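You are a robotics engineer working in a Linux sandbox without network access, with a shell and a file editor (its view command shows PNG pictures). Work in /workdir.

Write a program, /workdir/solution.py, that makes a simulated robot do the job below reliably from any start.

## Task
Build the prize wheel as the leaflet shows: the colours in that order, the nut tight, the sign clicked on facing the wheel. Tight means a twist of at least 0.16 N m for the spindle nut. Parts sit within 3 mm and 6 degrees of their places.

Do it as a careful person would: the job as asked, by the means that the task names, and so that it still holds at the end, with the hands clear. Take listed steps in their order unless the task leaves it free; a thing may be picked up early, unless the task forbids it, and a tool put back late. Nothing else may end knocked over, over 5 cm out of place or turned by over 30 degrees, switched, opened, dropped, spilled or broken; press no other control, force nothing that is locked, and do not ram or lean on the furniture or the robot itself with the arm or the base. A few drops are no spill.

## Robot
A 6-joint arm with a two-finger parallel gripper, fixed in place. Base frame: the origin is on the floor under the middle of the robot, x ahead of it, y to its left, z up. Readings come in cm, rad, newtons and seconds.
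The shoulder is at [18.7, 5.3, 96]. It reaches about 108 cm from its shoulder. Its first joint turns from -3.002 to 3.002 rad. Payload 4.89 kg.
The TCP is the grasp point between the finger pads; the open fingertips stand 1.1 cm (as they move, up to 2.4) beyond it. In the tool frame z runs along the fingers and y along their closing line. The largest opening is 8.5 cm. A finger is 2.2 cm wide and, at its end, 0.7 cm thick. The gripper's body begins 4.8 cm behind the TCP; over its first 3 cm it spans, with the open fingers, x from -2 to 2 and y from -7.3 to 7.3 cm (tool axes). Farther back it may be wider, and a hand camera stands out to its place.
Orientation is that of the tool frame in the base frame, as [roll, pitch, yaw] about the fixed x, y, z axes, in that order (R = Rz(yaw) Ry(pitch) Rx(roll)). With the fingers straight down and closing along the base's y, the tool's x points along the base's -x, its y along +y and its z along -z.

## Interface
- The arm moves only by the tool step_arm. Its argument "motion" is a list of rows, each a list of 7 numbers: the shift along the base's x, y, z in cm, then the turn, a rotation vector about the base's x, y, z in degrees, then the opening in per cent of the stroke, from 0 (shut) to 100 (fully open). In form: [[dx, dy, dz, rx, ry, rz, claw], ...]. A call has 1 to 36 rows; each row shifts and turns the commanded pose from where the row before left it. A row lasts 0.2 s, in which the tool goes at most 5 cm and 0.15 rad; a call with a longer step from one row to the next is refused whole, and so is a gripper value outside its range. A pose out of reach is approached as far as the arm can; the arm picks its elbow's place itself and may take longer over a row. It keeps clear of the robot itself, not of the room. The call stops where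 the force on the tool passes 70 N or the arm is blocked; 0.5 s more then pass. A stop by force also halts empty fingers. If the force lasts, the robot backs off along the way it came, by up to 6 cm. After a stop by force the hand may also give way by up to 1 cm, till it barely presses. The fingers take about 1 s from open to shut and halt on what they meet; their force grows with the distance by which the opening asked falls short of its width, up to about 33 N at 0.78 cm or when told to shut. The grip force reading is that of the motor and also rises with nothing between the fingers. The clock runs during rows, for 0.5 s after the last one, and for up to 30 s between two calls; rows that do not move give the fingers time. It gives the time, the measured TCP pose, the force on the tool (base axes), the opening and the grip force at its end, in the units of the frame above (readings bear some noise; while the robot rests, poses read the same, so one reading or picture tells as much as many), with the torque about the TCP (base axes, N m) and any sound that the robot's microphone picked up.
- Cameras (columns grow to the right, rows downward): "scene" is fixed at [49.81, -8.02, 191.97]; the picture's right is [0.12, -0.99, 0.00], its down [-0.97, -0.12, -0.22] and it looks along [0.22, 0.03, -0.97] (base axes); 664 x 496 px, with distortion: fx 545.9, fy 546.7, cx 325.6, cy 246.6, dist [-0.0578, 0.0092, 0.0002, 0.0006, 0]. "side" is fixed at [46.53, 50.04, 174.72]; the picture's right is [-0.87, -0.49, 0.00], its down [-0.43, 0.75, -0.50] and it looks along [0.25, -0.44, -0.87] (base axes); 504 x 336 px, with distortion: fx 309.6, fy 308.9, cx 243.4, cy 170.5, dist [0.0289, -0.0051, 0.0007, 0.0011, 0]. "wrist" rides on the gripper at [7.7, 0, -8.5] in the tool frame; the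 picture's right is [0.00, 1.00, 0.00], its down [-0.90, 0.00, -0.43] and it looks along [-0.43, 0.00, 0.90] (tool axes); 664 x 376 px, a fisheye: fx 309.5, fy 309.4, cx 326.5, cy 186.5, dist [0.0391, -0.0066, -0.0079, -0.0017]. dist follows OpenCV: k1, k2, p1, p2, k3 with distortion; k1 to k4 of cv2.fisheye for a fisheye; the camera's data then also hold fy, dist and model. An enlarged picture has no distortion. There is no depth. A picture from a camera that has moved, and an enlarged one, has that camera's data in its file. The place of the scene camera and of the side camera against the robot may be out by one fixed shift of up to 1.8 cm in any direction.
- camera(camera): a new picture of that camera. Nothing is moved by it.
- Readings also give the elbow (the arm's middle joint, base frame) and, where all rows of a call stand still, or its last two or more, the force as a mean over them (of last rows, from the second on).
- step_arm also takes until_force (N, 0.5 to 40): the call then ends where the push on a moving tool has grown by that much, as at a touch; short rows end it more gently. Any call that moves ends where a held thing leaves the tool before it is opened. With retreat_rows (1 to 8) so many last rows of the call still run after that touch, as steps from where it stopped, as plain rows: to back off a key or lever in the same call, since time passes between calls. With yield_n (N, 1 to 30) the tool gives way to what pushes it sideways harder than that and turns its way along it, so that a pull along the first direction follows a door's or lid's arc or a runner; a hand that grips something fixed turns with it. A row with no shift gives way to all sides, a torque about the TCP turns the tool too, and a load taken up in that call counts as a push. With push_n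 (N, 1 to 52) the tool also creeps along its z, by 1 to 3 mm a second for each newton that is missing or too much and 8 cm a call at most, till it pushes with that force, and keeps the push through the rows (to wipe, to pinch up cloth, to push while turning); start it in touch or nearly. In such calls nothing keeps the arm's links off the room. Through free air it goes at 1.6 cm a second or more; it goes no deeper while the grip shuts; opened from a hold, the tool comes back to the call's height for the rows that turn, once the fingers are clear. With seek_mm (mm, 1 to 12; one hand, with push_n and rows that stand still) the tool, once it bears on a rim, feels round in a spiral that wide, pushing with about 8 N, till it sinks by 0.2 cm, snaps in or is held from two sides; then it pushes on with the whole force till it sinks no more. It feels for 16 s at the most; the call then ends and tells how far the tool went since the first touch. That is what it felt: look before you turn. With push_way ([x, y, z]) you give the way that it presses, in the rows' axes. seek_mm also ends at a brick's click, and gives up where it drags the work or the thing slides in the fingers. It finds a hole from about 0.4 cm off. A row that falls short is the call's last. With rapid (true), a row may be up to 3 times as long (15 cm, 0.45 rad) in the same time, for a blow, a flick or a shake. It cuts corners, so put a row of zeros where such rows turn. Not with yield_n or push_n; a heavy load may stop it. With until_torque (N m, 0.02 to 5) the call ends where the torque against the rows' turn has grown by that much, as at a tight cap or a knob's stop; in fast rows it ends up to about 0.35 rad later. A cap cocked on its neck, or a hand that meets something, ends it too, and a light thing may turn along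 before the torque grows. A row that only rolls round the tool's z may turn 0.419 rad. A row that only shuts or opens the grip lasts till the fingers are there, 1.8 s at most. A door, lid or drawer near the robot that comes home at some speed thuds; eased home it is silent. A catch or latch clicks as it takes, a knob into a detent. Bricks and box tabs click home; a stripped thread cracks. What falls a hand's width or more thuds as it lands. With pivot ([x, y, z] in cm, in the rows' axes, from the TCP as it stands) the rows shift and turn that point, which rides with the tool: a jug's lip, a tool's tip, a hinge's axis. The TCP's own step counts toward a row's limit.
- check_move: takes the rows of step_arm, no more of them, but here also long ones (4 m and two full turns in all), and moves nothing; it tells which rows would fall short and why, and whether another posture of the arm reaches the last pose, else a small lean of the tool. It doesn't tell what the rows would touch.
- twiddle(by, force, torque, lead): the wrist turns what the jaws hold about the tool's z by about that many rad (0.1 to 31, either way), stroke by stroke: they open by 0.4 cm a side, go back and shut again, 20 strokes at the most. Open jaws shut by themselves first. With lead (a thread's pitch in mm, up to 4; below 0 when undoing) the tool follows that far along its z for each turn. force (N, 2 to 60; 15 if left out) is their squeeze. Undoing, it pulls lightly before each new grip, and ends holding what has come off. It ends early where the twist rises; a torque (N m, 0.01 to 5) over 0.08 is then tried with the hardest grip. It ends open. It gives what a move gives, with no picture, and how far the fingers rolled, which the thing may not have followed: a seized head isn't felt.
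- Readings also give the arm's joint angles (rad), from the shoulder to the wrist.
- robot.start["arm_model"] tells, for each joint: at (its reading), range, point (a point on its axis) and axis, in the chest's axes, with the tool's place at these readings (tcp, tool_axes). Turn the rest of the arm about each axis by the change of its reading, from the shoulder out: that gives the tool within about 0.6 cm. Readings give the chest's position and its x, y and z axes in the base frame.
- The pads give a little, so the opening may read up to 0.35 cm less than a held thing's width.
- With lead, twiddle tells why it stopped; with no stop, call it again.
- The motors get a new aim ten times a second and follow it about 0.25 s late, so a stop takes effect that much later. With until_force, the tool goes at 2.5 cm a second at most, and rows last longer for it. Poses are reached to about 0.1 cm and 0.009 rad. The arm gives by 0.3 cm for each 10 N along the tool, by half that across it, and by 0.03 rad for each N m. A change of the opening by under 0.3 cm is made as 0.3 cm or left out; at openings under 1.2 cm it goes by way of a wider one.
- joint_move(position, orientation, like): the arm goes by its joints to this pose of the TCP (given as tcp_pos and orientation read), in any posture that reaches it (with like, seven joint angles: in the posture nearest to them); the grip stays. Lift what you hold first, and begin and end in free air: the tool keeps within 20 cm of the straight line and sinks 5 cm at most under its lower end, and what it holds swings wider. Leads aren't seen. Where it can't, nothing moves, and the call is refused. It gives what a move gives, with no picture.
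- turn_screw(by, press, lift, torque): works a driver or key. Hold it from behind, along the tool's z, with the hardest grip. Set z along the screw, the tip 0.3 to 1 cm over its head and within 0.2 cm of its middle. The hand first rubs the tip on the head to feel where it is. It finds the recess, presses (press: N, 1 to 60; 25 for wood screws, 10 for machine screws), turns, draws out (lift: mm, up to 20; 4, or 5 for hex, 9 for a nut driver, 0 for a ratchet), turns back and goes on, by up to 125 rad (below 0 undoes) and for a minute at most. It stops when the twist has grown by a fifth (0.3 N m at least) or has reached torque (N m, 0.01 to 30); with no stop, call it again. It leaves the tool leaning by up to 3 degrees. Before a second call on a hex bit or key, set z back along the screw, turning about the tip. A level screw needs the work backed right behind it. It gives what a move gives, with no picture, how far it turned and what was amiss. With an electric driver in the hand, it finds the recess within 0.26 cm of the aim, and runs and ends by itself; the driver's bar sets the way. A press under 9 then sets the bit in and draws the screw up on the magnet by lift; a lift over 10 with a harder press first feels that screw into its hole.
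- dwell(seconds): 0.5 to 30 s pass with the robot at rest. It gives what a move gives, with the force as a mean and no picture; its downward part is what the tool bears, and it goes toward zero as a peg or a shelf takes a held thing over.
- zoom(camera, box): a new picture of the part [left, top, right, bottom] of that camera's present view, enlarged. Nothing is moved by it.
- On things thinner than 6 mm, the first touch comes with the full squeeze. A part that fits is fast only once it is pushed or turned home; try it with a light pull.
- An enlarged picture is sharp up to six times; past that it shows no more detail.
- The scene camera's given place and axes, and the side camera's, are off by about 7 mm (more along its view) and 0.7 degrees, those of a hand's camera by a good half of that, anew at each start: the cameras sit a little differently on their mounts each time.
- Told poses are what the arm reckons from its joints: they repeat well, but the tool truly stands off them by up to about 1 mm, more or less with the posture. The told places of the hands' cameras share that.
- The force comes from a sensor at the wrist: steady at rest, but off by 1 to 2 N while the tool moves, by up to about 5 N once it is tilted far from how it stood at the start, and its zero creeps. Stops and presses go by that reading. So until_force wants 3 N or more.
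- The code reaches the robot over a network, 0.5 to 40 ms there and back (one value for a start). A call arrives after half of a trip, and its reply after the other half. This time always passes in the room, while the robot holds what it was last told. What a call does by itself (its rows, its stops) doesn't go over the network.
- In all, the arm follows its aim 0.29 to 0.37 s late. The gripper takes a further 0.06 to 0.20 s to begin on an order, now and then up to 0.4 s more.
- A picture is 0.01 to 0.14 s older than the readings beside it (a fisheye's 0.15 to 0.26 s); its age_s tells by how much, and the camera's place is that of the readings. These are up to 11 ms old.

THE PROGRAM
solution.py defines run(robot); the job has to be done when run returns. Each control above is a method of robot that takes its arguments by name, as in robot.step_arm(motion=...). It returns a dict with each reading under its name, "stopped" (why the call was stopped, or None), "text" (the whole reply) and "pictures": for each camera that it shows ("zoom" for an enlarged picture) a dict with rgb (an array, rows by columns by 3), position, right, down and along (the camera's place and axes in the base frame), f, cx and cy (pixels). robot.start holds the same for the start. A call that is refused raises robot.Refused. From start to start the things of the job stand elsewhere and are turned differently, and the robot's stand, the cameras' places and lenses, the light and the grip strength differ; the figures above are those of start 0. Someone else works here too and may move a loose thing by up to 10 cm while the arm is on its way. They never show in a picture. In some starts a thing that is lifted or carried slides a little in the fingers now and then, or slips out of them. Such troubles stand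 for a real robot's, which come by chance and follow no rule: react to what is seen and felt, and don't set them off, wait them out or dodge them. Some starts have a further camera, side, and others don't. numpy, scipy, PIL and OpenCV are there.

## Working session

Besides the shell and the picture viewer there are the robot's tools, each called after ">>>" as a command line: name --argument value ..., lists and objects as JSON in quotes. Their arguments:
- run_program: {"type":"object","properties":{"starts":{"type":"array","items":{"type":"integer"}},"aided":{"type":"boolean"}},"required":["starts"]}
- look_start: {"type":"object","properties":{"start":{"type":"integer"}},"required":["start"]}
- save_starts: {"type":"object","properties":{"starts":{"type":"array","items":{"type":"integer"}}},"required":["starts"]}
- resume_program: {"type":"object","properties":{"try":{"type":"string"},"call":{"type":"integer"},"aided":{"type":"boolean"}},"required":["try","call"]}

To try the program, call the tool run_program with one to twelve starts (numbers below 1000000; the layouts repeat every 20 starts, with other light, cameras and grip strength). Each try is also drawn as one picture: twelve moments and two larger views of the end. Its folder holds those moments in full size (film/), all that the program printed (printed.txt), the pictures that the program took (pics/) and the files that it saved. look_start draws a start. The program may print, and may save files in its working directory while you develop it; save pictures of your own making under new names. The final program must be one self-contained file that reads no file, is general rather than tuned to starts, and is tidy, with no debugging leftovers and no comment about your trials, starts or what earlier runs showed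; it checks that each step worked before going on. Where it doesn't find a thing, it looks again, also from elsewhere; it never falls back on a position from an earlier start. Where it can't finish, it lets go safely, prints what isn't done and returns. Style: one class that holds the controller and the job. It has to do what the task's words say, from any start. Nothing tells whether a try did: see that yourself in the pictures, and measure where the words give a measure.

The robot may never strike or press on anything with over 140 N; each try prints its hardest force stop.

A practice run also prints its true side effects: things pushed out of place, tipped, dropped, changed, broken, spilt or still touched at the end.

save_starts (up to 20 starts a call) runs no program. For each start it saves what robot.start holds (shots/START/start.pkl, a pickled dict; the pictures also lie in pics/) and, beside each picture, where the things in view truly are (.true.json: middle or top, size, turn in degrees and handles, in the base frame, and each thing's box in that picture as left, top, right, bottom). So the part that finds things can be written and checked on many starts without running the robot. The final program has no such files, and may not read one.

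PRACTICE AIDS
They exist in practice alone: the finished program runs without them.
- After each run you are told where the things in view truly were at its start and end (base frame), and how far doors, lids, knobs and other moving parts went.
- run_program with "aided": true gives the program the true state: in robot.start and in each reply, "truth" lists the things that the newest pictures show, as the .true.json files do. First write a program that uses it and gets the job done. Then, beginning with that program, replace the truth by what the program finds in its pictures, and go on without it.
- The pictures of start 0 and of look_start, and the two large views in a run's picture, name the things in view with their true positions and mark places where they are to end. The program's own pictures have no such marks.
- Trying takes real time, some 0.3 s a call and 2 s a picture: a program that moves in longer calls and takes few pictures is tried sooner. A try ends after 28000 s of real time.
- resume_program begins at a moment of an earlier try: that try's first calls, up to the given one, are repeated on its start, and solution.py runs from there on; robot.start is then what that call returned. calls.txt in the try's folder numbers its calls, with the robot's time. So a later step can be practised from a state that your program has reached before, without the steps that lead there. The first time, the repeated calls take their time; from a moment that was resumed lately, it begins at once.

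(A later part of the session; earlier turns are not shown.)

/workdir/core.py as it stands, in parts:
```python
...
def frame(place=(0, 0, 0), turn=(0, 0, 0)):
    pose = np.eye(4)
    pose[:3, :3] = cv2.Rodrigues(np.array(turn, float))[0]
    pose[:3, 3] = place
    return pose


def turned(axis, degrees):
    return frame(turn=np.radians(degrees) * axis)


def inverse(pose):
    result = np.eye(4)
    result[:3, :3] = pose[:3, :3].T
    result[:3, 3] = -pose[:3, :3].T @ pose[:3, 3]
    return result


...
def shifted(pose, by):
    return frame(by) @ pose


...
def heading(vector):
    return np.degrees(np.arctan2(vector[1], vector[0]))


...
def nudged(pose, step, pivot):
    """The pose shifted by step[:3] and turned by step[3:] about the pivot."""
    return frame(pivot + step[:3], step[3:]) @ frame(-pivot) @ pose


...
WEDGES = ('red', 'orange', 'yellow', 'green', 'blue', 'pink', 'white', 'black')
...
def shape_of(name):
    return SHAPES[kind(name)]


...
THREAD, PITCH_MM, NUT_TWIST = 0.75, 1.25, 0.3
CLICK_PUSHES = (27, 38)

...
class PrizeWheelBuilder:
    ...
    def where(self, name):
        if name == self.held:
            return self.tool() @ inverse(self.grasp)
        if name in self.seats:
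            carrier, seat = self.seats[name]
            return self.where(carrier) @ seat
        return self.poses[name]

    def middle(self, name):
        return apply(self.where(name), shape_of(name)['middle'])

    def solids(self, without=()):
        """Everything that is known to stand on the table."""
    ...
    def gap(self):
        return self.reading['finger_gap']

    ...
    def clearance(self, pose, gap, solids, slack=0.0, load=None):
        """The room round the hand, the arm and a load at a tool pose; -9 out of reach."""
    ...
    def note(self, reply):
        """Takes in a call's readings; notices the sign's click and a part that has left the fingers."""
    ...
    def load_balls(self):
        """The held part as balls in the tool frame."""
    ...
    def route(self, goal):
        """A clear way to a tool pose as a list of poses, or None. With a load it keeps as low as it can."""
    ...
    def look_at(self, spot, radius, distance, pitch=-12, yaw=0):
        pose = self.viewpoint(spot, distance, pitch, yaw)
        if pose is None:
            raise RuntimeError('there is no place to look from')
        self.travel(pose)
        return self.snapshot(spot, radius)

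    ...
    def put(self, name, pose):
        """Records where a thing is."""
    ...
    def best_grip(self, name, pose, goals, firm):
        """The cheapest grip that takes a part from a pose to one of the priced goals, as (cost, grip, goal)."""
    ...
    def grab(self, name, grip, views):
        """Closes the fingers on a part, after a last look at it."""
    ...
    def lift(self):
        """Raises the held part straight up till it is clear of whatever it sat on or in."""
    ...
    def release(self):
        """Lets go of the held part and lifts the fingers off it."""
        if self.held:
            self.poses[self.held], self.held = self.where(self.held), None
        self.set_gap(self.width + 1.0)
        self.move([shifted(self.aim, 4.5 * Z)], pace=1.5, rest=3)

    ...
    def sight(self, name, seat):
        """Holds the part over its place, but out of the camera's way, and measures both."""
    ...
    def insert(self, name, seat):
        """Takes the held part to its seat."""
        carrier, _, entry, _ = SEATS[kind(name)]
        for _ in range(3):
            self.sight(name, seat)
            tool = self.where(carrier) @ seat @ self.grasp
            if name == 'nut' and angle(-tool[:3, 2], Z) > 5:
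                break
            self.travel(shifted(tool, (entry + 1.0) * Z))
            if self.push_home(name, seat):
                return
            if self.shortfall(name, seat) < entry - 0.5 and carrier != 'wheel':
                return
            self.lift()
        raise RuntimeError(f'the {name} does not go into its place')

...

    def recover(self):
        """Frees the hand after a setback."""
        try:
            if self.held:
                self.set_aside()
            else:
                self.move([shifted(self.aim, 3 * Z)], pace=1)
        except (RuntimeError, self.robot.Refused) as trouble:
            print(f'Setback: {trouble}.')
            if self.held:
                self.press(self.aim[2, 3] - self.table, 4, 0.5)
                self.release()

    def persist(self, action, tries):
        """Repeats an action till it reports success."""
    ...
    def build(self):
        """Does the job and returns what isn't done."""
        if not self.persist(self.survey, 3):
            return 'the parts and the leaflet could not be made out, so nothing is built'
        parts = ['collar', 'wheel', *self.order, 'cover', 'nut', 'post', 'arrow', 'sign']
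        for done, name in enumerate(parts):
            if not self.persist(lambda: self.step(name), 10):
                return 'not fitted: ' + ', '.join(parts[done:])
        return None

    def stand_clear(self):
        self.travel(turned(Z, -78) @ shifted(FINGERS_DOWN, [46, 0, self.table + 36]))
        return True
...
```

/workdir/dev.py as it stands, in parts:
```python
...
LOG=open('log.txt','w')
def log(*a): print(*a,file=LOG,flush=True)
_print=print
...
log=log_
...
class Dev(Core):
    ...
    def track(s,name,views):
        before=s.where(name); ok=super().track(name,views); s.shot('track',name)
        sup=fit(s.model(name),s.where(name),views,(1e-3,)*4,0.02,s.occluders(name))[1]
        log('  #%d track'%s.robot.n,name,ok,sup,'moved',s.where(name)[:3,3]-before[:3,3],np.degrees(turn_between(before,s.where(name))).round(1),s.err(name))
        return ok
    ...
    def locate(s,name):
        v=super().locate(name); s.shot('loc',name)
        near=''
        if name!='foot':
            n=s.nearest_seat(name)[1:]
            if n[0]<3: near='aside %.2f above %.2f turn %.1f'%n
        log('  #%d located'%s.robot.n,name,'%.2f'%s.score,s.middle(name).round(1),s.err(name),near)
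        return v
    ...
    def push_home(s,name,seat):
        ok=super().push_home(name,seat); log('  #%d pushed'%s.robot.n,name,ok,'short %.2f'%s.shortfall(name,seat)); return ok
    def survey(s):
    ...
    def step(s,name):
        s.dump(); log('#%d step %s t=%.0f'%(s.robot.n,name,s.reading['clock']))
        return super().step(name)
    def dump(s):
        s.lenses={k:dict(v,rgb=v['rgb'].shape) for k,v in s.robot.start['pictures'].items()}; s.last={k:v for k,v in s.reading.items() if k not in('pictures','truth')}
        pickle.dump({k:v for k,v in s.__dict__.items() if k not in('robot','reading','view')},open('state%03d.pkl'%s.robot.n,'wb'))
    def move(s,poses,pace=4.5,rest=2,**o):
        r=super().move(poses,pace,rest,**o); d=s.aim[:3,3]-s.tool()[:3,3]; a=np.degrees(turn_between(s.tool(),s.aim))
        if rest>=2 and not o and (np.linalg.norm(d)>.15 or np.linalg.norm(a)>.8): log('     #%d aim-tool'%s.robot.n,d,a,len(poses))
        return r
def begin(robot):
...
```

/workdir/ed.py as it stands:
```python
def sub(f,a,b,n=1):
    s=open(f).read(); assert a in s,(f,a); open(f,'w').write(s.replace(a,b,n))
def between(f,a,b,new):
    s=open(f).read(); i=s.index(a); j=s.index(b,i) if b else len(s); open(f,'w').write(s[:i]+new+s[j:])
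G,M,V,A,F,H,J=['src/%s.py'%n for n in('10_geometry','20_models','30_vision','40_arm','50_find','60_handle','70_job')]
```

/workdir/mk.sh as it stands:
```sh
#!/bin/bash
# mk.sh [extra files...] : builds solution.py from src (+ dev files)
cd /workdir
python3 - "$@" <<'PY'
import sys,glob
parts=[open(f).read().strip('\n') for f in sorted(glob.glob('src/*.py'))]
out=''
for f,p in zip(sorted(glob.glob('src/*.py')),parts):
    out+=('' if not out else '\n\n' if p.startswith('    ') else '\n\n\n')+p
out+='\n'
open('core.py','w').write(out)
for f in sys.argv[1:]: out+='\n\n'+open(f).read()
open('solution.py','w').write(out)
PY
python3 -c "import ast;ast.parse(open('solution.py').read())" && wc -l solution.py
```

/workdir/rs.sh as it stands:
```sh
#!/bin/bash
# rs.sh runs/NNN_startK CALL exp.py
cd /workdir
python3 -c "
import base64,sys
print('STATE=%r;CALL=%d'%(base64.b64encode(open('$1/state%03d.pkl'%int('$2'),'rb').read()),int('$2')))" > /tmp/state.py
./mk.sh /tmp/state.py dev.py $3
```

```bash
cd /workdir && python3 - <<'E'
from ed import *
sub(H,"""        for _ in range(3):
            self.sight(name, seat)
            tool = self.where(carrier) @ seat @ self.grasp
""","""        for aside in (0, 0.1, -0.1):
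            self.sight(name, seat)
            tool = self.where(carrier) @ seat @ frame((aside, POCKET_PLAY * (name in WEDGES), 0)) @ self.grasp
""")
sub(M,"CLICK_PUSHES = (27, 38)","POCKET_PLAY = 0.1\nCLICK_PUSHES = (27, 38)")
sub(J,"    def recover(self):",'''    def true_up(self):
        """Turns the wheel by a peg till the first colour is at the pointer; tells whether it was there already."""
        views = [self.look_at(self.middle('wheel'), 12, 27)]
        if not self.track('wheel', views):
            self.locate('foot')
            return False
        off, axle = heading(self.seats['wheel'][1][:3, 0]), self.where('wheel')[:3, 3]
        if abs(off) < 3:
            return True
        for name in sorted(self.order, key=lambda name: -np.linalg.norm(self.middle(name) - self.middle('post'))):
            grip = self.best_grip(name, self.where(name), [(0, self.where(name))], True)[1]
            if grip:
                self.grab(name, grip, views)
                self.held, start = None, self.aim
                turns = np.radians(np.linspace(0, np.clip(-off, -25, 25), 6))
                self.move([nudged(start, np.r_[0, 0, 0, turn * Z], axle) for turn in turns], pace=0.4, until_force=8)
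                self.put('wheel', self.aim @ inverse(start) @ self.where('wheel'))
                self.release()
                break
        return False

    def recover(self):''')
sub(J,"""                return 'not fitted: ' + ', '.join(parts[done:])
        return None
""","""                return 'not fitted: ' + ', '.join(parts[done:])
        if not self.persist(self.true_up, 10):
            return f'the wheel is not turned with {self.order[0]} at the pointer'
        return None
""")
sub('dev.py',"""        ok=super().push_home(name,seat); log('  #%d pushed'%s.robot.n,name,ok,'short %.2f'%s.shortfall(name,seat)); return ok""",
"""        ok=super().push_home(name,seat); log('  #%d pushed'%s.robot.n,name,ok,'short %.2f'%s.short); return ok
    def shortfall(s,*a):
        s.short=super().shortfall(*a); return s.short
    def true_up(s):
        s.dump(); r=super().true_up(); log('#%d true_up'%s.robot.n,r,'%.1f'%heading(s.seats['wheel'][1][:3,0])); return r""")
E
./rs.sh runs/023_start6 401 e0.py
```

```text
1592 solution.py
```

>>> resume_program --try "023_start6" --call 401 --aided true

```text
start 6: the program ran to its end; ended at 980 s after 20 calls; force stops 0; side effects: none; picture: runs/025_start6/film.png
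truly, at the start (base frame, cm): prize wheel foot middle [80.6, -1.4, 78.9], turned -161.0 degrees; bearing collar middle [58.9, 4.0, 75.8], turned -120.0 degrees; spinning wheel middle [78.3, 24.7, 77.4], turned -90.0 degrees; red prize wedge middle [75.2, -36.2, 77.3], turned -90.0 degrees; white prize wedge middle [89.3, -20.6, 76.4], turned 91.0 degrees; blue prize wedge middle [75.4, -20.1, 76.4], turned -92.0 degrees; yellow prize wedge middle [85.2, -44.1, 77.3], turned -90.0 degrees; green prize wedge middle [75.2, -44.1, 77.3], turned -90.0 degrees; pink prize wedge middle [86.2, -34.1, 77.3], turned -56.0 degrees; black prize wedge middle [60.6, -24.9, 77.3], turned -162.0 degrees; orange prize wedge middle [70.0, -54.6, 76.4], turned -173.0 degrees; hub cover middle [73.7, 44.3, 76.0], turned 126.0 degrees; pointer post middle [67.0, 16.4, 80.2], turned -90.0 degrees; pointer arrow middle [65.5, -44.1, 76.5], turned -90.0 degrees; spindle nut middle [57.9, 21.3, 75.7], turned -65.0 degrees; prize wheel sign middle [95.4, 31.7, 76.0], turned -133.0 degrees
truly, at the end (base frame, cm): prize wheel foot middle [80.6, -1.4, 78.9], turned -161.0 degrees; bearing collar middle [79.6, 1.3, 77.0], turned -123.0 degrees; spinning wheel middle [79.6, 1.4, 79.3], turned -161.0 degrees; red prize wedge middle [81.4, -4.0, 79.8], turned -161.0 degrees; white prize wedge middle [77.2, -3.7, 79.8], turned 154.0 degrees; blue prize wedge middle [74.3, -0.5, 79.8], turned 109.0 degrees; yellow prize wedge middle [74.6, 3.8, 79.8], turned 64.0 degrees; green prize wedge middle [77.6, 6.8, 79.8], turned 19.0 degrees; pink prize wedge middle [82.1, 6.4, 79.8], turned -26.0 degrees; black prize wedge middle [85.0, 3.2, 79.8], turned -71.0 degrees; orange prize wedge middle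 [84.8, -1.2, 79.8], turned -116.0 degrees; hub cover middle [79.6, 1.3, 80.4], turned 56.0 degrees; pointer post middle [83.7, -10.4, 80.5], turned -71.0 degrees; pointer arrow middle [83.1, -8.5, 82.8], turned -161.0 degrees; spindle nut middle [79.6, 1.4, 82.4], turned -71.0 degrees; prize wheel sign middle [83.7, -10.4, 86.4], turned -161.0 degrees
The prize wheel is built.
```

```bash
cd /workdir && cut -c1-170 runs/025_start6/log.txt
```

```text
#401 step sign t=935
  #405 located sign 0.78 [ 83.6 -10.3  86.6] err [-0.12  0.08  0.17] tilt 0.6/0 aside 0.07 above 0.24 turn 0.7
  #405 track post True [0.62 0.88] moved [0.06 0.02 0.  ] [-0.  -0.   0.6] err [-0.01  0.05 -0.08] tilt 0.1/0
  lettering 0.256 yaw -161 true -161.0
  seat sign [0.79 0.79] before [0.12 0.24 1.11] after [0.09 0.01 0.67]
  #409 track wheel True [0.7] moved [-0.03  0.06 -0.03] [-0.2  0.1 -2.5] err [-0.06 -0.02 -0.06] tilt 0.3/0
  #412 refit green True [0.82 0.69] err [-0.07 -0.19  0.21] tilt 2.6/0
   #415 step until_force=8 p [76.97  8.66 82.18] f [0.7 0.  0. ] gap 1.21 | 
#417 true_up False -0.0
  #419 track wheel True [0.71] moved [ 0.   -0.05  0.03] [ 0.6 -0.1 -0. ] err [-0.07 -0.08 -0.03] tilt 0.4/0
#419 true_up True -0.0
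*** The prize wheel is built.
```

```bash
cd /workdir && cat > drop.py <<'E'
import random
DROPPED=set(); CHANCE=globals().get('CHANCE',1.0)
_travel=Dev.travel
def travel(s,goal,rest=3):
    n=s.held
    if not hasattr(s,'rng'): s.rng=random.Random(int(1000*abs(s.robot.start['pictures']['scene']['position'][0])))
    if n and n not in DROPPED:
        DROPPED.add(n)
        if s.rng.random()<(CHANCE*.35 if n in WEDGES else CHANCE):
            path=s.route(goal)
            if path:
                k=max(1,int(len(path)*s.rng.random()**.6)); s.move(path[:k],rest=0)
                log('*** DROP',n,s.middle(n).round(1),'%d/%d'%(k,len(path)))
                s.robot.step_arm(motion=[[0,0,0,0,0,0,min(100,100*(s.width+1)/8.5)]])
                s.note(s.robot.step_arm(motion=[[0,0,0,0,0,0,0]]))
                log('*** not dropped')
    return _travel(s,goal,rest)
Dev.travel=travel
E
./mk.sh dev.py drop.py
```

```text
1606 solution.py
```

>>> run_program --starts '[10,12,14,15]' --aided true

```text
start 10: the program ran to its end; ended at 471 s after 190 calls; force stops 0; side effects: none; picture: runs/026_start10/film.png
truly, at the start (base frame, cm): prize wheel foot middle [66.2, -3.8, 78.9], turned -89.0 degrees; bearing collar middle [60.2, 45.9, 75.8], turned 166.0 degrees; spinning wheel middle [63.3, 24.7, 77.4], turned -90.0 degrees; red prize wedge middle [60.2, -36.2, 77.3], turned -90.0 degrees; white prize wedge middle [89.5, -36.3, 76.4], turned 108.0 degrees; blue prize wedge middle [50.2, -36.2, 77.3], turned -90.0 degrees; yellow prize wedge middle [70.2, -44.1, 77.3], turned -90.0 degrees; green prize wedge middle [60.2, -44.1, 77.3], turned -90.0 degrees; pink prize wedge middle [70.2, -36.2, 77.3], turned -90.0 degrees; black prize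 wedge middle [47.3, 1.4, 76.4], turned -108.0 degrees; orange prize wedge middle [47.3, -15.7, 76.4], turned 62.0 degrees; hub cover middle [45.9, 12.3, 76.5], turned -15.0 degrees; pointer post middle [52.0, 16.4, 80.2], turned -90.0 degrees; pointer arrow middle [59.8, -55.1, 75.6], turned 62.0 degrees; spindle nut middle [61.4, 40.9, 75.7], turned 178.0 degrees; prize wheel sign middle [81.4, 36.0, 76.0], turned 49.0 degrees
truly, at the end (base frame, cm): prize wheel foot middle [66.2, -3.8, 78.9], turned -89.0 degrees; bearing collar middle [62.0, 35.6, 77.6], turned -159.0 degrees; spinning wheel middle [63.4, 24.5, 77.4], turned -90.0 degrees; red prize wedge middle [60.2, -36.2, 77.3], turned -90.0 degrees; white prize wedge middle [89.5, -36.3, 76.4], turned 108.0 degrees; blue prize wedge middle [50.2, -36.2, 77.3], turned -90.0 degrees; yellow prize wedge middle [70.2, -44.1, 77.3], turned -90.0 degrees; green prize wedge middle [60.2, -44.1, 77.3], turned -90.0 degrees; pink prize wedge middle [70.2, -36.2, 77.3], turned -90.0 degrees; black prize wedge middle [47.3, 1.4, 76.4], turned -108.0 degrees; orange prize wedge middle [47.3, -15.7, 76.4], turned 62.0 degrees; hub cover middle [45.9, 12.3, 76.5], turned -15.0 degrees; pointer post middle [52.0, 16.4, 80.2], turned -90.0 degrees; pointer arrow middle [59.8, -55.1, 75.6], turned 62.0 degrees; spindle nut middle [61.4, 40.9, 75.7], turned 178.0 degrees; prize wheel sign middle [81.4, 36.0, 76.0], turned 49.0 degrees
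Setback: the collar has slipped out of the fingers.
Setback: the collar is not to be found.
Setback: there is no way to grip the collar.
Setback: there is no way to grip the collar.
Setback: there is no way to grip the collar.
Setback: there is no way to grip the collar.
Setback: there is no way to grip the collar.
Setback: there is no way to grip the collar.
Setback: there is no way to grip the collar.
Setback: there is no way to grip the collar.
Not done: not fitted: collar, wheel, red, white, blue, yellow, green, pink, black, orange, cover, nut, post, arrow, sign.

start 12: the program ran to its end; ended at 1065 s after 438 calls; force stops 0; side effects: none; picture: runs/026_start12/film.png
truly, at the start (base frame, cm): prize wheel foot middle [59.4, -7.1, 78.9], turned -83.0 degrees; bearing collar middle [41.0, 2.9, 75.8], turned -5.0 degrees; spinning wheel middle [57.6, 18.1, 77.4], turned -90.0 degrees; red prize wedge middle [54.0, -40.9, 77.3], turned -91.0 degrees; white prize wedge middle [69.1, -32.3, 77.3], turned 171.0 degrees; blue prize wedge middle [39.2, -38.6, 77.3], turned -53.0 degrees; yellow prize wedge middle [63.9, -49.0, 77.3], turned -91.0 degrees; green prize wedge middle [43.7, -60.0, 76.4], turned 81.0 degrees; pink prize wedge middle [64.0, -41.1, 77.3], turned -91.0 degrees; black prize wedge middle [54.8, -31.4, 77.3], turned -20.0 degrees; orange prize wedge middle [40.1, -22.4, 76.4], turned 92.0 degrees; hub cover middle [55.6, 40.4, 76.0], turned -130.0 degrees; pointer post middle [46.3, 9.7, 80.2], turned -90.0 degrees; pointer arrow middle [51.0, -20.1, 75.6], turned 84.0 degrees; spindle nut middle [42.0, 12.7, 76.6], turned 47.0 degrees; prize wheel sign middle [68.0, 27.9, 78.9], turned -90.0 degrees
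truly, at the end (base frame, cm): prize wheel foot middle [59.4, -7.1, 78.9], turned -83.0 degrees; bearing collar middle [56.5, -7.5, 77.0], turned -2.0 degrees; spinning wheel middle [56.5, -7.5, 79.3], turned -88.0 degrees; red prize wedge middle [62.3, -7.2, 79.8], turned -88.0 degrees; white prize wedge middle [60.7, -11.3, 79.8], turned -133.0 degrees; blue prize wedge middle [56.8, -13.2, 79.8], turned -178.0 degrees; yellow prize wedge middle [52.6, -11.7, 79.8], turned 137.0 degrees; green prize wedge middle [50.9, -7.7, 79.8], turned 92.0 degrees; pink prize wedge middle [52.3, -3.6, 79.8], turned 48.0 degrees; black prize wedge middle [56.3, -1.7, 79.8], turned 2.0 degrees; orange prize wedge middle [60.4, -3.2, 79.8], turned -42.0 degrees; hub cover middle [56.5, -7.5, 80.4], turned -156.0 degrees; pointer post middle [46.3, 9.7, 80.2], turned -90.0 degrees; pointer arrow middle [51.0, -20.1, 75.6], turned 84.0 degrees; spindle nut middle [56.5, -7.5, 82.3], turned -68.0 degrees; prize wheel sign middle [68.0, 27.9, 78.9], turned -90.0 degrees
Setback: the collar has slipped out of the fingers.
Setback: the wheel has slipped out of the fingers.
Setback: the red has slipped out of the fingers.
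Setback: the pink has slipped out of the fingers.
Setback: the cover has slipped out of the fingers.
Setback: the nut has slipped out of the fingers.
Setback: there is no way to grip the nut.
Setback: there is no way to grip the nut.
Setback: there is no way to grip the nut.
Setback: there is no way to grip the nut.
Setback: there is no way to grip the nut.
Setback: there is no way to grip the nut.
Setback: there is no way to grip the nut.
Setback: there is no way to grip the nut.
Not done: not fitted: nut, post, arrow, sign.

start 14: the program ran to its end; ended at 1160 s after 573 calls; force stops 0; side effects: none; picture: runs/026_start14/film.png
truly, at the start (base frame, cm): prize wheel foot middle [74.9, 8.5, 78.9], turned 47.0 degrees; bearing collar middle [63.9, 52.5, 75.8], turned 157.0 degrees; spinning wheel middle [73.3, 34.7, 77.4], turned -90.0 degrees; red prize wedge middle [71.0, -26.2, 77.3], turned -87.0 degrees; white prize wedge middle [84.2, -11.7, 77.0], turned 165.0 degrees; blue prize wedge middle [61.1, -26.6, 77.3], turned -87.0 degrees; yellow prize wedge middle [81.4, -35.8, 77.3], turned 72.0 degrees; green prize wedge middle [71.4, -34.0, 77.3], turned -87.0 degrees; pink prize wedge middle [83.3, -22.8, 77.3], turned 2.0 degrees; black prize wedge middle [72.3, -12.1, 77.0], turned 74.0 degrees; orange prize wedge middle [53.4, -11.4, 76.4], turned -21.0 degrees; hub cover middle [54.1, 28.9, 76.6], turned -34.0 degrees; pointer post middle [62.0, 26.4, 80.2], turned -90.0 degrees; pointer arrow middle [58.0, -38.0, 76.5], turned 47.0 degrees; spindle nut middle [57.3, 5.1, 75.7], turned 125.0 degrees; prize wheel sign middle [93.6, 36.8, 76.0], turned 165.0 degrees
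truly, at the end (base frame, cm): prize wheel foot middle [74.9, 8.5, 78.9], turned 47.0 degrees; bearing collar middle [77.0, 6.5, 77.0], turned 98.0 degrees; spinning wheel middle [77.0, 6.5, 79.3], turned 47.0 degrees; red prize wedge middle [72.8, 10.4, 79.8], turned 48.0 degrees; white prize wedge middle [82.9, -5.7, 78.3], turned -150.0 degrees; blue prize wedge middle [61.1, -26.6, 77.3], turned -87.0 degrees; yellow prize wedge middle [81.4, -35.8, 77.3], turned 72.0 degrees; green prize wedge middle [71.4, -34.0, 77.3], turned -87.0 degrees; pink prize wedge middle [83.3, -22.8, 77.3], turned 2.0 degrees; black prize wedge middle [72.3, -12.1, 77.0], turned 74.0 degrees; orange prize wedge middle [53.4, -11.4, 76.4], turned -21.0 degrees; hub cover middle [54.1, 28.9, 76.6], turned -34.0 degrees; pointer post middle [62.0, 26.4, 80.2], turned -90.0 degrees; pointer arrow middle [58.0, -38.0, 76.5], turned 47.0 degrees; spindle nut middle [57.3, 5.1, 75.7], turned 125.0 degrees; prize wheel sign middle [93.6, 36.8, 76.0], turned 165.0 degrees
Setback: the collar has slipped out of the fingers.
Setback: the wheel has slipped out of the fingers.
Setback: the white has slipped out of the fingers.
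Setback: the white is not to be found.
Setback: the fingers did not get round the white.
Setback: the fingers did not get round the white.
Setback: the white has been moved.
Setback: the white is not to be found.
Setback: the white is not to be found.
Setback: the fingers did not get round the white.
Setback: the white is not to be found.
Setback: the white has been moved.
Not done: not fitted: white, blue, yellow, green, pink, black, orange, cover, nut, post, arrow, sign.

start 15: the program ran to its end; ended at 1110 s after 530 calls; force stops 0; side effects: none; picture: runs/026_start15/film.png
truly, at the start (base frame, cm): prize wheel foot middle [69.6, -0.1, 78.9], turned -85.0 degrees; bearing collar middle [65.6, 13.0, 75.8], turned -98.0 degrees; spinning wheel middle [65.3, 29.0, 77.4], turned -90.0 degrees; red prize wedge middle [65.2, -31.2, 77.3], turned -90.0 degrees; white prize wedge middle [89.2, -40.0, 76.4], turned -163.0 degrees; blue prize wedge middle [55.8, -50.7, 76.4], turned -84.0 degrees; yellow prize wedge middle [75.2, -39.1, 77.3], turned -90.0 degrees; green prize wedge middle [65.2, -39.1, 77.3], turned -90.0 degrees; pink prize wedge middle [75.2, -31.2, 77.3], turned -90.0 degrees; black prize wedge middle [63.5, -17.2, 76.9], turned -139.0 degrees; orange prize wedge middle [51.0, -23.4, 77.3], turned -145.0 degrees; hub cover middle [62.4, 49.9, 76.0], turned 42.0 degrees; pointer post middle [53.9, 20.8, 80.2], turned -90.0 degrees; pointer arrow middle [58.1, -35.8, 76.5], turned -15.0 degrees; spindle nut middle [50.6, 6.3, 75.7], turned -13.0 degrees; prize wheel sign middle [85.8, 38.6, 76.0], turned -78.0 degrees
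truly, at the end (base frame, cm): prize wheel foot middle [69.6, -0.1, 78.9], turned -85.0 degrees; bearing collar middle [66.7, -0.4, 77.0], turned -108.0 degrees; spinning wheel middle [66.7, -0.4, 79.3], turned -46.0 degrees; red prize wedge middle [72.3, -0.5, 79.8], turned -90.0 degrees; white prize wedge middle [70.7, -4.5, 79.8], turned -135.0 degrees; blue prize wedge middle [66.6, -6.1, 79.8], turned 180.0 degrees; yellow prize wedge middle [62.7, -4.4, 79.8], turned 134.0 degrees; green prize wedge middle [60.9, -0.3, 79.8], turned 89.0 degrees; pink prize wedge middle [62.7, 3.7, 79.8], turned 44.0 degrees; black prize wedge middle [66.7, 5.3, 79.8], turned 0.0 degrees; orange prize wedge middle [70.8, 3.5, 79.8], turned -46.0 degrees; hub cover middle [66.7, -0.4, 80.4], turned 44.0 degrees; pointer post middle [77.8, 12.5, 75.8], turned -10.0 degrees; pointer arrow middle [58.1, -35.8, 76.5], turned -15.0 degrees; spindle nut middle [66.7, -0.4, 82.4], turned 35.0 degrees; prize wheel sign middle [85.8, 38.6, 76.0], turned -78.0 degrees
Setback: the collar has slipped out of the fingers.
Setback: the wheel has slipped out of the fingers.
Setback: the red does not go into its place.
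Setback: the white has slipped out of the fingers.
Setback: the blue has slipped out of the fingers.
Setback: the yellow has slipped out of the fingers.
Setback: the orange has slipped out of the fingers.
Setback: the cover has slipped out of the fingers.
Setback: the nut has slipped out of the fingers.
Setback: the post has slipped out of the fingers.
Setback: there is no place to look from.
Setback: there is no way to grip the post.
Setback: there is no way to grip the post.
Setback: there is no way to grip the post.
Setback: there is no way to grip the post.
Setback: there is no way to grip the post.
Setback: there is no way to grip the post.
Setback: there is no way to grip the post.
Setback: there is no way to grip the post.
Not done: not fitted: post, arrow, sign.
```

```bash
cd /workdir; for d in runs/026_start*; do echo == $d; grep -E '^\*\*\*|plan.*False|recognise.*False' $d/log.txt | sed 's/  */ /g' | cut -c1-120 | head -50; done
```

```text
== runs/026_start10
*** DROP collar [61.3 35.4 79.2] 6/26
*** Setback: the collar has slipped out of the fingers.
 #75 recognise collar False [ 71.67 -45.73 77.39] 3 err [-0.5 1.6 -0.18] tilt 94.6/53
 #78 recognise collar False [ 71.65 -45.72 77.39] 3 err [-0.5 1.6 -0.18] tilt 94.6/53
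 #81 recognise collar False [ 69.06 -44.65 77.39] 3 err [-0.5 1.6 -0.18] tilt 94.6/53
 #84 recognise collar False [ 69.06 -44.65 77.39] 3 err [-0.5 1.6 -0.18] tilt 94.6/53
 #87 recognise collar False [ 71.7 -41.89 77.49] 3 err [-0.5 1.6 -0.18] tilt 94.6/53
 #90 recognise collar False [ 48. -60. 75.] 13 err [-0.5 1.6 -0.18] tilt 94.6/53
 #93 recognise collar False [ 48. -36. 75.] 13 err [-0.5 1.6 -0.18] tilt 94.6/53
 #95 recognise collar False [ 48. -12. 75.] 13 err [-0.5 1.6 -0.18] tilt 94.6/53
 #97 recognise collar False [48. 12. 75.] 13 err [-0.5 1.6 -0.18] tilt 94.6/53
 #108 recognise collar False [ 72. -60. 75.] 13 err [-1.28 35.34 -1.01] tilt 92.7/53
 #118 recognise collar False [72. 12. 75.] 13 err [ 1.62 -59.68 -0.13] tilt 112.8/53
 #120 recognise collar False [72. 36. 75.] 13 err [ 1.62 -59.68 -0.13] tilt 112.8/53
 #122 recognise collar False [72. 60. 75.] 13 err [ 1.62 -59.68 -0.13] tilt 112.8/53
 #129 recognise collar False [ 96. -36. 75.] 13 err [ 44.37 -97.8 -1.01] tilt 101.9/53
 #135 recognise collar False [96. 60. 75.] 13 err [21.6 1.75 -1.04] tilt 105.9/53
*** Setback: the collar is not to be found.
*** Setback: there is no way to grip the collar.
*** Setback: there is no way to grip the collar.
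*** Setback: there is no way to grip the collar.
*** Setback: there is no way to grip the collar.
*** Setback: there is no way to grip the collar.
*** Setback: there is no way to grip the collar.
*** Setback: there is no way to grip the collar.
*** Setback: there is no way to grip the collar.
*** Not done: not fitted: collar, wheel, red, white, blue, yellow, green, pink, black, orange, cover, nut, post, arrow, 
== runs/026_start12
*** DROP collar [55.3 -6.2 85.3] 9/12
*** Setback: the collar has slipped out of the fingers.
*** DROP wheel [59.9 12.4 79.8] 4/17
*** Setback: the wheel has slipped out of the fingers.
*** DROP red [ 59.1 -19.8 81.9] 11/18
*** Setback: the red has slipped out of the fingers.
*** DROP pink [ 58.7 -27.4 80.9] 9/22
*** Setback: the pink has slipped out of the fingers.
*** DROP cover [58.4 -2.2 85.4] 21/25
*** Setback: the cover has slipped out of the fingers.
*** DROP nut [55.1 -3.3 84.4] 11/15
*** Setback: the nut has slipped out of the fingers.
 #381 recognise nut False [56.55 -7.69 83.68] 2.5 err [ 0.05 -0.19 1.38] tilt 0.7/179
*** Setback: there is no way to grip the nut.
*** Setback: there is no way to grip the nut.
*** Setback: there is no way to grip the nut.
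*** Setback: there is no way to grip the nut.
*** Setback: there is no way to grip the nut.
*** Setback: there is no way to grip the nut.
*** Setback: there is no way to grip the nut.
*** Setback: there is no way to grip the nut.
*** Not done: not fitted: nut, post, arrow, sign.
== runs/026_start14
*** DROP collar [76.8 14.1 80.6] 20/25
*** Setback: the collar has slipped out of the fingers.
*** DROP wheel [74. 33.1 79.9] 3/21
*** Setback: the wheel has slipped out of the fingers.
*** DROP white [79.9 -3.6 82. ] 10/31
*** Setback: the white has slipped out of the fingers.
 #148 recognise white False [79.92 -3.59 80.59] 2.5 err [-2.98 2.11 2.29] tilt 6.6/35
 #166 recognise white False [83.1 -4.96 76.3 ] 3 err [-0.06 0.76 -2.28] tilt 16.4/35
 #185 recognise white False [ 48. -60. 74.99] 13 err [-10.76 11.94 1.86] tilt 11.9/35
 #187 recognise white False [ 48. -36. 74.99] 13 err [-10.76 11.94 1.86] tilt 11.9/35
 #197 recognise white False [48. 36. 74.99] 13 err [-12.16 12.1 2.13] tilt 0.9/35
 #199 recognise white False [48. 60. 74.99] 13 err [-12.16 12.1 2.13] tilt 0.9/35
 #202 recognise white False [ 72. -60. 74.99] 13 err [-12.16 12.1 2.13] tilt 0.9/35
 #204 recognise white False [ 72. -36. 74.99] 13 err [-12.16 12.1 2.13] tilt 0.9/35
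 #214 recognise white False [72. 36. 74.99] 13 err [-0.44 12.58 2.03] tilt 7.0/35
 #216 recognise white False [72. 60. 74.99] 13 err [-0.44 12.58 2.03] tilt 7.0/35
 #219 recognise white False [ 96. -60. 74.99] 13 err [-0.44 12.58 2.03] tilt 7.0/35
 #221 recognise white False [ 96. -36. 74.99] 13 err [-0.44 12.58 2.03] tilt 7.0/35
 #223 recognise white False [96. 36. 74.99] 13 err [-0.44 12.58 2.03] tilt 7.0/35
 #225 recognise white False [96. 60. 74.99] 13 err [-0.44 12.58 2.03] tilt 7.0/35
*** Setback: the white is not to be found.
*** Setback: the fingers did not get round the white.
*** Setback: the fingers did not get round the white.
 #280 recognise white False [83.1 -4.95 76.3 ] 3 err [-11.22 11.92 2.19] tilt 1.5/35
 #298 recognise white False [ 48. -60. 74.99] 13 err [-5.76 6.07 1.96] tilt 31.7/35
 #300 recognise white False [ 48. -36. 74.99] 13 err [-5.76 6.07 1.96] tilt 31.7/35
*** Setback: the white has been moved.
 #330 recognise white False [83.11 -4.95 76.3 ] 3 err [-5.72 6.05 2.14] tilt 27.5/35
 #349 recognise white False [ 48. -60. 74.99] 13 err [-1.56 8.56 1.96] tilt 11.1/35
 #351 recognise white False [ 48. -36. 74.99] 13 err [-1.56 8.56 1.96] tilt 11.1/35
 #353 recognise white False [ 48. -12. 74.99] 13 err [-1.56 8.56 1.96] tilt 11.1/35
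 #355 recognise white False [48. 12. 74.99] 13 err [-1.56 8.56 1.96] tilt 11.1/35
 #357 recognise white False [48. 36. 74.99] 13 err [-1.56 8.56 1.96] tilt 11.1/35
 #359 recognise white False [48. 60. 74.99] 13 err [-1.56 8.56 1.96] tilt 11.1/35
 #362 recognise white False [ 72. -60. 74.99] 13 err [-1.56 8.56 1.96] tilt 11.1/35
 #364 recognise white False [ 72. -36. 74.99] 13 err [-1.56 8.56 1.96] tilt 11.1/35
 #374 recognise white False [72. 36. 74.99] 13 err [-5.68 6.85 1.82] tilt 7.6/35
 #376 recognise white False [72. 60. 74.99] 13 err [-5.68 6.85 1.82] tilt 7.6/35
 #379 recognise white False [ 96. -60. 74.99] 13 err [-5.68 6.85 1.82] tilt 7.6/35
 #381 recognise white False [ 96. -36. 74.99] 13 err [-5.68 6.85 1.82] tilt 7.6/35
 #383 recognise white False [96. 36. 74.99] 13 err [-5.68 6.85 1.82] tilt 7.6/35
 #385 recognise white False [96. 60. 74.99] 13 err [-5.68 6.85 1.82] tilt 7.6/35
*** Setback: the white is not to be found.
 #429 recognise white False [ 48. -60. 74.99] 13 err [-1.56 8.46 2.16] tilt 2.8/35
 #431 recognise white False [ 48. -36. 74.99] 13 err [-1.56 8.46 2.16] tilt 2.8/35
 #433 recognise white False [ 48. -12. 74.99] 13 err [-1.56 8.46 2.16] tilt 2.8/35
 #435 recognise white False [48. 12. 74.99] 13 err [-1.56 8.46 2.16] tilt 2.8/35
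 #437 recognise white False [48. 36. 74.99] 13 err [-1.56 8.46 2.16] tilt 2.8/35
 #439 recognise white False [48. 60. 74.99] 13 err [-1.56 8.46 2.16] tilt 2.8/35
 #442 recognise white False [ 72. -60. 74.99] 13 err [-1.56 8.46 2.16] tilt 2.8/35
== runs/026_start15
*** DROP collar [65.6 13.1 79.2] 1/10
*** Setback: the collar has slipped out of the fingers.
*** DROP wheel [75.3 10.7 84.5] 11/14
*** Setback: the wheel has slipped out of the fingers.
*** Setback: the red does not go into its place.
*** DROP white [ 80.4 -23. 79.7] 10/21
*** Setback: the white has slipped out of the fingers.
*** DROP blue [ 59.6 -32.3 80.4] 9/22
*** Setback: the blue has slipped out of the fingers.
*** DROP yellow [ 69.4 -23.2 80.4] 9/21
*** Setback: the yellow has slipped out of the fingers.
*** DROP orange [ 53.1 -20.1 79.7] 3/19
*** Setback: the orange has slipped out of the fingers.
*** DROP cover [68.3 5.4 85.5] 22/26
*** Setback: the cover has slipped out of the fingers.
*** DROP nut [61.8 2. 84.4] 7/12
*** Setback: the nut has slipped out of the fingers.
*** DROP post [72.9 7.2 86.8] 12/18
*** Setback: the post has slipped out of the fingers.
 #473 recognise post False [72.91 7.18 83.17] 2.5 err [-4.89 -5.32 7.37] tilt 0.2/90
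*** Setback: there is no place to look from.
*** Setback: there is no way to grip the post.
*** Setback: there is no way to grip the post.
*** Setback: there is no way to grip the post.
*** Setback: there is no way to grip the post.
*** Setback: there is no way to grip the post.
*** Setback: there is no way to grip the post.
*** Setback: there is no way to grip the post.
*** Setback: there is no way to grip the post.
*** Not done: not fitted: post, arrow, sign.
```

```bash
cd /workdir && cat > e21.py <<'E'
import random
def run(robot):
    b=begin(robot); rng=random.Random(int(1000*abs(robot.start['pictures']['scene']['position'][0])))
    b.persist(b.survey,3)
    k=rng.choice([0,2,3,4]); out=[]
    for n in ['collar','wheel',*b.order[:k]]: b.persist(lambda:b.step(n),6)
    rest=['post','nut','cover','arrow','sign',*b.order[k:]]; rng.shuffle(rest)
    angles=list(range(0,360,36)); rng.shuffle(angles); angles*=2
    for n in rest:
        try:
            views=b.locate(n); g=b.best_grip(n,b.where(n),[(0,b.where(n))],False)[1]
            if g is None: continue
            b.grab(n,g,views); b.lift()
            a=np.radians(angles.pop()); r=rng.choice([5,8,9.5,10.5,11.5,12.5])
            at=b.where('wheel')[:3,3]+r*np.array([np.cos(a),np.sin(a),0])
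            goal=shifted(b.aim,(at-b.middle(n))*[1,1,0])
            for up in np.arange(0,12,.5):
                if b.clearance(shifted(goal,up*Z),b.gap(),b.solids(),load=b.load_balls())>1.3: break
            b.travel(shifted(goal,(up+rng.random())*Z),rest=0)
            drop=b.middle(n)
            b.robot.step_arm(motion=[[0,0,0,0,0,0,min(100,100*(b.width+1)/8.5)]])
            try: b.note(b.robot.step_arm(motion=[[0,0,0,0,0,0,0]]))
            except RuntimeError: pass
            b.held=None; b.move([shifted(b.aim,4*Z)])
            spot=np.r_[drop[:2],b.table+2]; R=shape_of(n)['radius']+12; vs=[]
            for pitch,yaw in((-12,0),(18,0),(15,rng.choice([-80,80]))):
                v=b.look_at(spot,R,np.clip(2.1*R,22,42),pitch,yaw); vs.append(dict(v,image=cv2.imencode('.png',np.clip(v['image']+.5,0,255).astype(np.uint8))[1]))
            t=b.robot.truth[n]; b.dump()
            out.append(dict(name=n,views=vs,truth=t,spot=spot,state=b.robot.n))
            _print(n,(np.array(t['centre'])-np.r_[drop[:2],75]).round(1),t['tilt'],file=LOG)
            b.poses[n]=frame(t['centre'])@turned(Z,t['yaw'])@turned(X,t['tilt'] if t['tilt']>60 else 0)@frame(-shape_of(n)['middle'])
            pickle.dump(out,open('drops.pkl','wb'))
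        except RuntimeError as e:
            log('*** ',e)
            b.recover()
    _print(' '.join('%s:%d'%(o['name'],o['truth']['tilt']) for o in out))
E
./mk.sh dev.py e21.py
```

```text
1624 solution.py
```

>>> run_program --starts '[16,17,18,19]' --aided true

```text
start 16: the program ran to its end; ended at 641 s after 344 calls; force stops 0; side effects: none; picture: runs/027_start16/film.png
truly, at the start (base frame, cm): prize wheel foot middle [77.0, -2.4, 78.9], turned -60.0 degrees; bearing collar middle [58.5, 25.7, 75.8], turned 160.0 degrees; spinning wheel middle [78.3, 29.7, 77.4], turned -90.0 degrees; red prize wedge middle [75.2, -31.2, 77.3], turned -90.0 degrees; white prize wedge middle [85.2, -23.3, 77.3], turned -90.0 degrees; blue prize wedge middle [65.2, -31.2, 77.3], turned -90.0 degrees; yellow prize wedge middle [100.3, -34.3, 76.4], turned 175.0 degrees; green prize wedge middle [76.8, -42.9, 77.3], turned 17.0 degrees; pink prize wedge middle [86.5, -39.2, 77.3], turned -2.0 degrees; black prize wedge middle [75.2, -23.3, 77.3], turned -90.0 degrees; orange prize wedge middle [63.6, -21.8, 77.3], turned -72.0 degrees; hub cover middle [70.2, 45.2, 76.5], turned 68.0 degrees; pointer post middle [67.0, 21.4, 80.2], turned -90.0 degrees; pointer arrow middle [62.2, -46.1, 75.9], turned -44.0 degrees; spindle nut middle [57.9, 33.3, 75.7], turned -9.0 degrees; prize wheel sign middle [96.4, 37.2, 76.0], turned -68.0 degrees
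truly, at the end (base frame, cm): prize wheel foot middle [77.0, -2.4, 78.9], turned -60.0 degrees; bearing collar middle [74.5, -3.8, 77.0], turned 144.0 degrees; spinning wheel middle [74.5, -3.8, 79.3], turned -60.0 degrees; red prize wedge middle [79.3, -1.0, 79.8], turned -60.0 degrees; white prize wedge middle [80.0, -5.3, 79.8], turned -105.0 degrees; blue prize wedge middle [77.3, -8.8, 79.8], turned -150.0 degrees; yellow prize wedge middle [73.0, -9.3, 79.8], turned 164.0 degrees; green prize wedge middle [83.2, 10.2, 75.8], turned -8.0 degrees; pink prize wedge middle [69.1, -5.7, 80.7], turned -12.0 degrees; black prize wedge middle [70.5, -17.2, 77.3], turned -74.0 degrees; orange prize wedge middle [87.3, -5.0, 76.4], turned -41.0 degrees; hub cover middle [68.7, 14.4, 76.0], turned -53.0 degrees; pointer post middle [73.0, 11.8, 75.8], turned 149.0 degrees; pointer arrow middle [85.8, -14.3, 75.6], turned -170.0 degrees; spindle nut middle [65.4, -11.8, 75.7], turned -56.0 degrees; prize wheel sign middle [96.4, 37.7, 76.0], turned -60.0 degrees
pink:20 black:42 orange:0 cover:180 green:12 post:90 nut:0 arrow:180

start 17: the program ran to its end; ended at 633 s after 333 calls; force stops 0; side effects: none; picture: runs/027_start17/film.png
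truly, at the start (base frame, cm): prize wheel foot middle [62.1, -10.5, 78.9], turned -62.0 degrees; bearing collar middle [60.3, 33.7, 75.8], turned -58.0 degrees; spinning wheel middle [63.3, 14.7, 77.4], turned -90.0 degrees; red prize wedge middle [61.7, -46.3, 77.3], turned -90.0 degrees; white prize wedge middle [73.1, -29.7, 76.4], turned -10.0 degrees; blue prize wedge middle [47.3, -58.0, 77.5], turned 176.0 degrees; yellow prize wedge middle [78.2, -55.7, 77.1], turned -8.0 degrees; green prize wedge middle [64.8, -57.9, 77.3], turned -116.0 degrees; pink prize wedge middle [72.4, -43.0, 77.3], turned -173.0 degrees; black prize wedge middle [55.4, -28.7, 76.4], turned -1.0 degrees; orange prize wedge middle [51.2, -43.0, 77.3], turned 29.0 degrees; hub cover middle [53.8, 31.6, 76.0], turned -97.0 degrees; pointer post middle [52.0, 6.4, 80.2], turned -90.0 degrees; pointer arrow middle [42.5, -18.7, 75.6], turned -71.0 degrees; spindle nut middle [42.4, 12.7, 75.7], turned -134.0 degrees; prize wheel sign middle [79.8, 26.4, 76.0], turned 163.0 degrees
truly, at the end (base frame, cm): prize wheel foot middle [62.1, -10.5, 78.9], turned -62.0 degrees; bearing collar middle [59.5, -11.9, 77.0], turned -113.0 degrees; spinning wheel middle [59.5, -11.9, 79.3], turned -58.0 degrees; red prize wedge middle [64.4, -8.8, 79.8], turned -58.0 degrees; white prize wedge middle [65.1, -13.2, 79.8], turned -103.0 degrees; blue prize wedge middle [62.6, -16.7, 79.8], turned -148.0 degrees; yellow prize wedge middle [68.4, 0.4, 76.4], turned 5.0 degrees; green prize wedge middle [65.6, 0.9, 77.3], turned -136.0 degrees; pink prize wedge middle [59.2, -17.6, 80.4], turned -180.0 degrees; black prize wedge middle [45.7, -12.0, 76.4], turned -14.0 degrees; orange prize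 wedge middle [73.0, -12.6, 76.9], turned 0.0 degrees; hub cover middle [53.5, 31.5, 76.0], turned -97.0 degrees; pointer post middle [56.0, 39.9, 75.8], turned -30.0 degrees; pointer arrow middle [55.5, -1.5, 75.6], turned -67.0 degrees; spindle nut middle [55.4, -14.8, 79.2], turned -134.0 degrees; prize wheel sign middle [55.2, -9.0, 79.5], turned 164.0 degrees
orange:17 sign:95 pink:9 nut:0 yellow:10 post:16 green:4 black:0 arrow:0

start 18: the program ran to its end; ended at 654 s after 353 calls; force stops 0; side effects: prize wheel nut on the floor; picture: runs/027_start18/film.png
truly, at the start (base frame, cm): prize wheel foot middle [64.4, -6.0, 78.9], turned -90.0 degrees; bearing collar middle [49.5, 6.0, 75.8], turned 93.0 degrees; spinning wheel middle [63.3, 24.7, 77.4], turned -90.0 degrees; red prize wedge middle [58.3, -32.5, 77.3], turned 153.0 degrees; white prize wedge middle [75.1, -26.0, 77.5], turned -92.0 degrees; blue prize wedge middle [48.1, -21.6, 76.9], turned -167.0 degrees; yellow prize wedge middle [85.5, -31.2, 76.4], turned 56.0 degrees; green prize wedge middle [60.2, -44.1, 77.3], turned -90.0 degrees; pink prize wedge middle [70.2, -36.2, 77.3], turned -90.0 degrees; black prize wedge middle [47.3, -46.1, 77.3], turned -141.0 degrees; orange prize wedge middle [46.1, -10.3, 76.4], turned -121.0 degrees; hub cover middle [65.3, 8.3, 76.0], turned -70.0 degrees; pointer post middle [52.0, 16.4, 80.2], turned -90.0 degrees; pointer arrow middle [58.9, -51.3, 75.6], turned -103.0 degrees; spindle nut middle [44.2, -0.9, 75.7], turned 71.0 degrees; prize wheel sign middle [83.4, 36.5, 76.0], turned 33.0 degrees
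truly, at the end (base frame, cm): prize wheel foot middle [64.4, -6.0, 78.9], turned -90.0 degrees; bearing collar middle [61.5, -6.0, 77.0], turned 98.0 degrees; spinning wheel middle [61.5, -6.1, 79.3], turned -86.0 degrees; red prize wedge middle [67.2, -5.7, 79.8], turned -86.0 degrees; white prize wedge middle [65.8, -9.8, 79.8], turned -131.0 degrees; blue prize wedge middle [61.9, -11.8, 79.8], turned -176.0 degrees; yellow prize wedge middle [57.7, -10.4, 79.8], turned 139.0 degrees; green prize wedge middle [51.6, -15.2, 76.4], turned -29.0 degrees; pink prize wedge middle [67.1, -18.4, 76.4], turned -86.0 degrees; black prize wedge middle [60.1, -18.7, 78.5], turned -179.0 degrees; orange prize wedge middle [59.6, 1.3, 80.4], turned -121.0 degrees; hub cover middle [77.7, 5.7, 76.0], turned -40.0 degrees; pointer post middle [56.4, -46.1, 76.7], turned 31.0 degrees; pointer arrow middle [74.0, -6.2, 78.8], turned -125.0 degrees; spindle nut middle [20.2, -7.3, 0.7], turned 90.0 degrees; prize wheel sign middle [70.1, 8.3, 76.0], turned -148.0 degrees
Setback: the blue has been moved.
green:0 black:44 nut:0 cover:180 orange:8 post:15 pink:0 arrow:0 sign:103

start 19: the program ran to its end; ended at 678 s after 344 calls; force stops 0; side effects: none; picture: runs/027_start19/film.png
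truly, at the start (base frame, cm): prize wheel foot middle [75.7, -8.1, 78.9], turned 149.0 degrees; bearing collar middle [54.9, 25.5, 76.7], turned 116.0 degrees; spinning wheel middle [71.9, 23.2, 77.4], turned -88.0 degrees; red prize wedge middle [70.2, -36.2, 77.3], turned -90.0 degrees; white prize wedge middle [80.2, -28.3, 77.3], turned -90.0 degrees; blue prize wedge middle [56.6, -15.2, 76.4], turned -169.0 degrees; yellow prize wedge middle [80.2, -44.1, 77.3], turned -90.0 degrees; green prize wedge middle [70.2, -27.8, 77.3], turned 89.0 degrees; pink prize wedge middle [80.2, -36.2, 77.3], turned -90.0 degrees; black prize wedge middle [60.2, -43.7, 77.3], turned -178.0 degrees; orange prize wedge middle [54.9, -29.5, 77.2], turned -180.0 degrees; hub cover middle [64.6, 38.8, 76.5], turned 35.0 degrees; pointer post middle [60.8, 14.6, 80.2], turned -88.0 degrees; pointer arrow middle [70.5, -58.4, 75.6], turned 49.0 degrees; spindle nut middle [59.0, 5.0, 75.7], turned -29.0 degrees; prize wheel sign middle [92.4, 32.8, 76.0], turned 101.0 degrees
truly, at the end (base frame, cm): prize wheel foot middle [75.7, -8.1, 78.9], turned 149.0 degrees; bearing collar middle [77.2, -5.6, 77.0], turned 97.0 degrees; spinning wheel middle [77.2, -5.6, 79.3], turned 149.0 degrees; red prize wedge middle [74.3, -10.5, 79.8], turned 149.0 degrees; white prize wedge middle [71.7, -7.0, 79.8], turned 104.0 degrees; blue prize wedge middle [83.3, 8.0, 76.4], turned -144.0 degrees; yellow prize wedge middle [95.2, -34.1, 75.8], turned -101.0 degrees; green prize wedge middle [75.3, -0.9, 80.4], turned 93.0 degrees; pink prize wedge middle [64.8, 3.2, 76.4], turned -104.0 degrees; black prize wedge middle [87.9, -15.5, 76.4], turned -138.0 degrees; orange prize wedge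 middle [84.1, -18.8, 77.0], turned 74.0 degrees; hub cover middle [85.1, -5.8, 80.0], turned 40.0 degrees; pointer post middle [71.3, -23.1, 76.3], turned -110.0 degrees; pointer arrow middle [70.6, -6.0, 79.8], turned 5.0 degrees; spindle nut middle [87.3, 1.7, 75.7], turned -45.0 degrees; prize wheel sign middle [58.9, -13.4, 76.0], turned 97.0 degrees
black:60 post:16 green:0 blue:0 cover:0 sign:103 yellow:140 pink:0 arrow:0 nut:0 orange:90
```

```bash
cd /workdir; grep -B5 -A2 '\*\*\*' runs/027_start16/log.txt | cut -c1-190 | tail -12; echo; grep -B5 -A2 '\*\*\*' runs/027_start17/log.txt | cut -c1-190 | tail -22; echo;  grep '\*\*\*' runs/027_start1[89]/log.txt; grep -h pushed runs/02[67]_start*/log.txt | grep -E 'red|white|blue|yellow|green|pink|black|orange' | awk '{print $6}' | sort -n | uniq -c | awk '{printf "%s:%s ",$2,$1}'
```

```text
black [-0.3 -2.4  2.3] 42
  #215 located orange 0.77 [ 63.5 -21.8  77.1] err [-0.05 -0.04 -0.18] tilt 0.1/0 
orange [ 0.4 -1.2  1.4] 0
  #235 located sign 0.92 [96.3 37.2 75.9] err [-0.09 -0.01 -0.07] tilt 102.2/103 
   #241 step until_force=12 p [95.66 36.89 80.62] f [ 1.   1.3 -0.2] gap 5.25 | stopped in row 9: the held thing left the tool; the commanded pose is now the measured one
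***  the sign is caught on something
  #248 located cover 0.88 [70.2 45.2 76.4] err [-0.02  0.01 -0.1 ] tilt 11.9/12 
cover [-2.   6.9  1. ] 180

yellow [1.8 6.9 2. ] 10
  #248 located post 0.81 [52.   6.4 79.9] err [-0.01 -0.   -0.3 ] tilt 0.9/0 
post [ 0.7  4.6 20.4] 16
  #268 located cover 0.93 [53.7 31.6 75.9] err [-0.06  0.01 -0.09] tilt 0.1/0 
  #271 refit cover False [0.94 0.95 0.21] err [ 0.24  0.11 -0.09] tilt 0.1/0
***  the cover has been moved
  #277 located green 0.76 [ 64.8 -57.8  77.2] err [-0.01  0.06 -0.15] tilt 1.0/0 
green [2.2 0.8 2.3] 4

runs/027_start18/log.txt:*** Setback: the blue has been moved.
-0.24:3 -0.22:2 -0.20:1 -0.19:1 -0.18:4 -0.17:5 -0.16:4 -0.15:4 -0.13:3 -0.10:1 -0.05:1 0.24:1 0.35:1 0.37:1 0.45:1 
```

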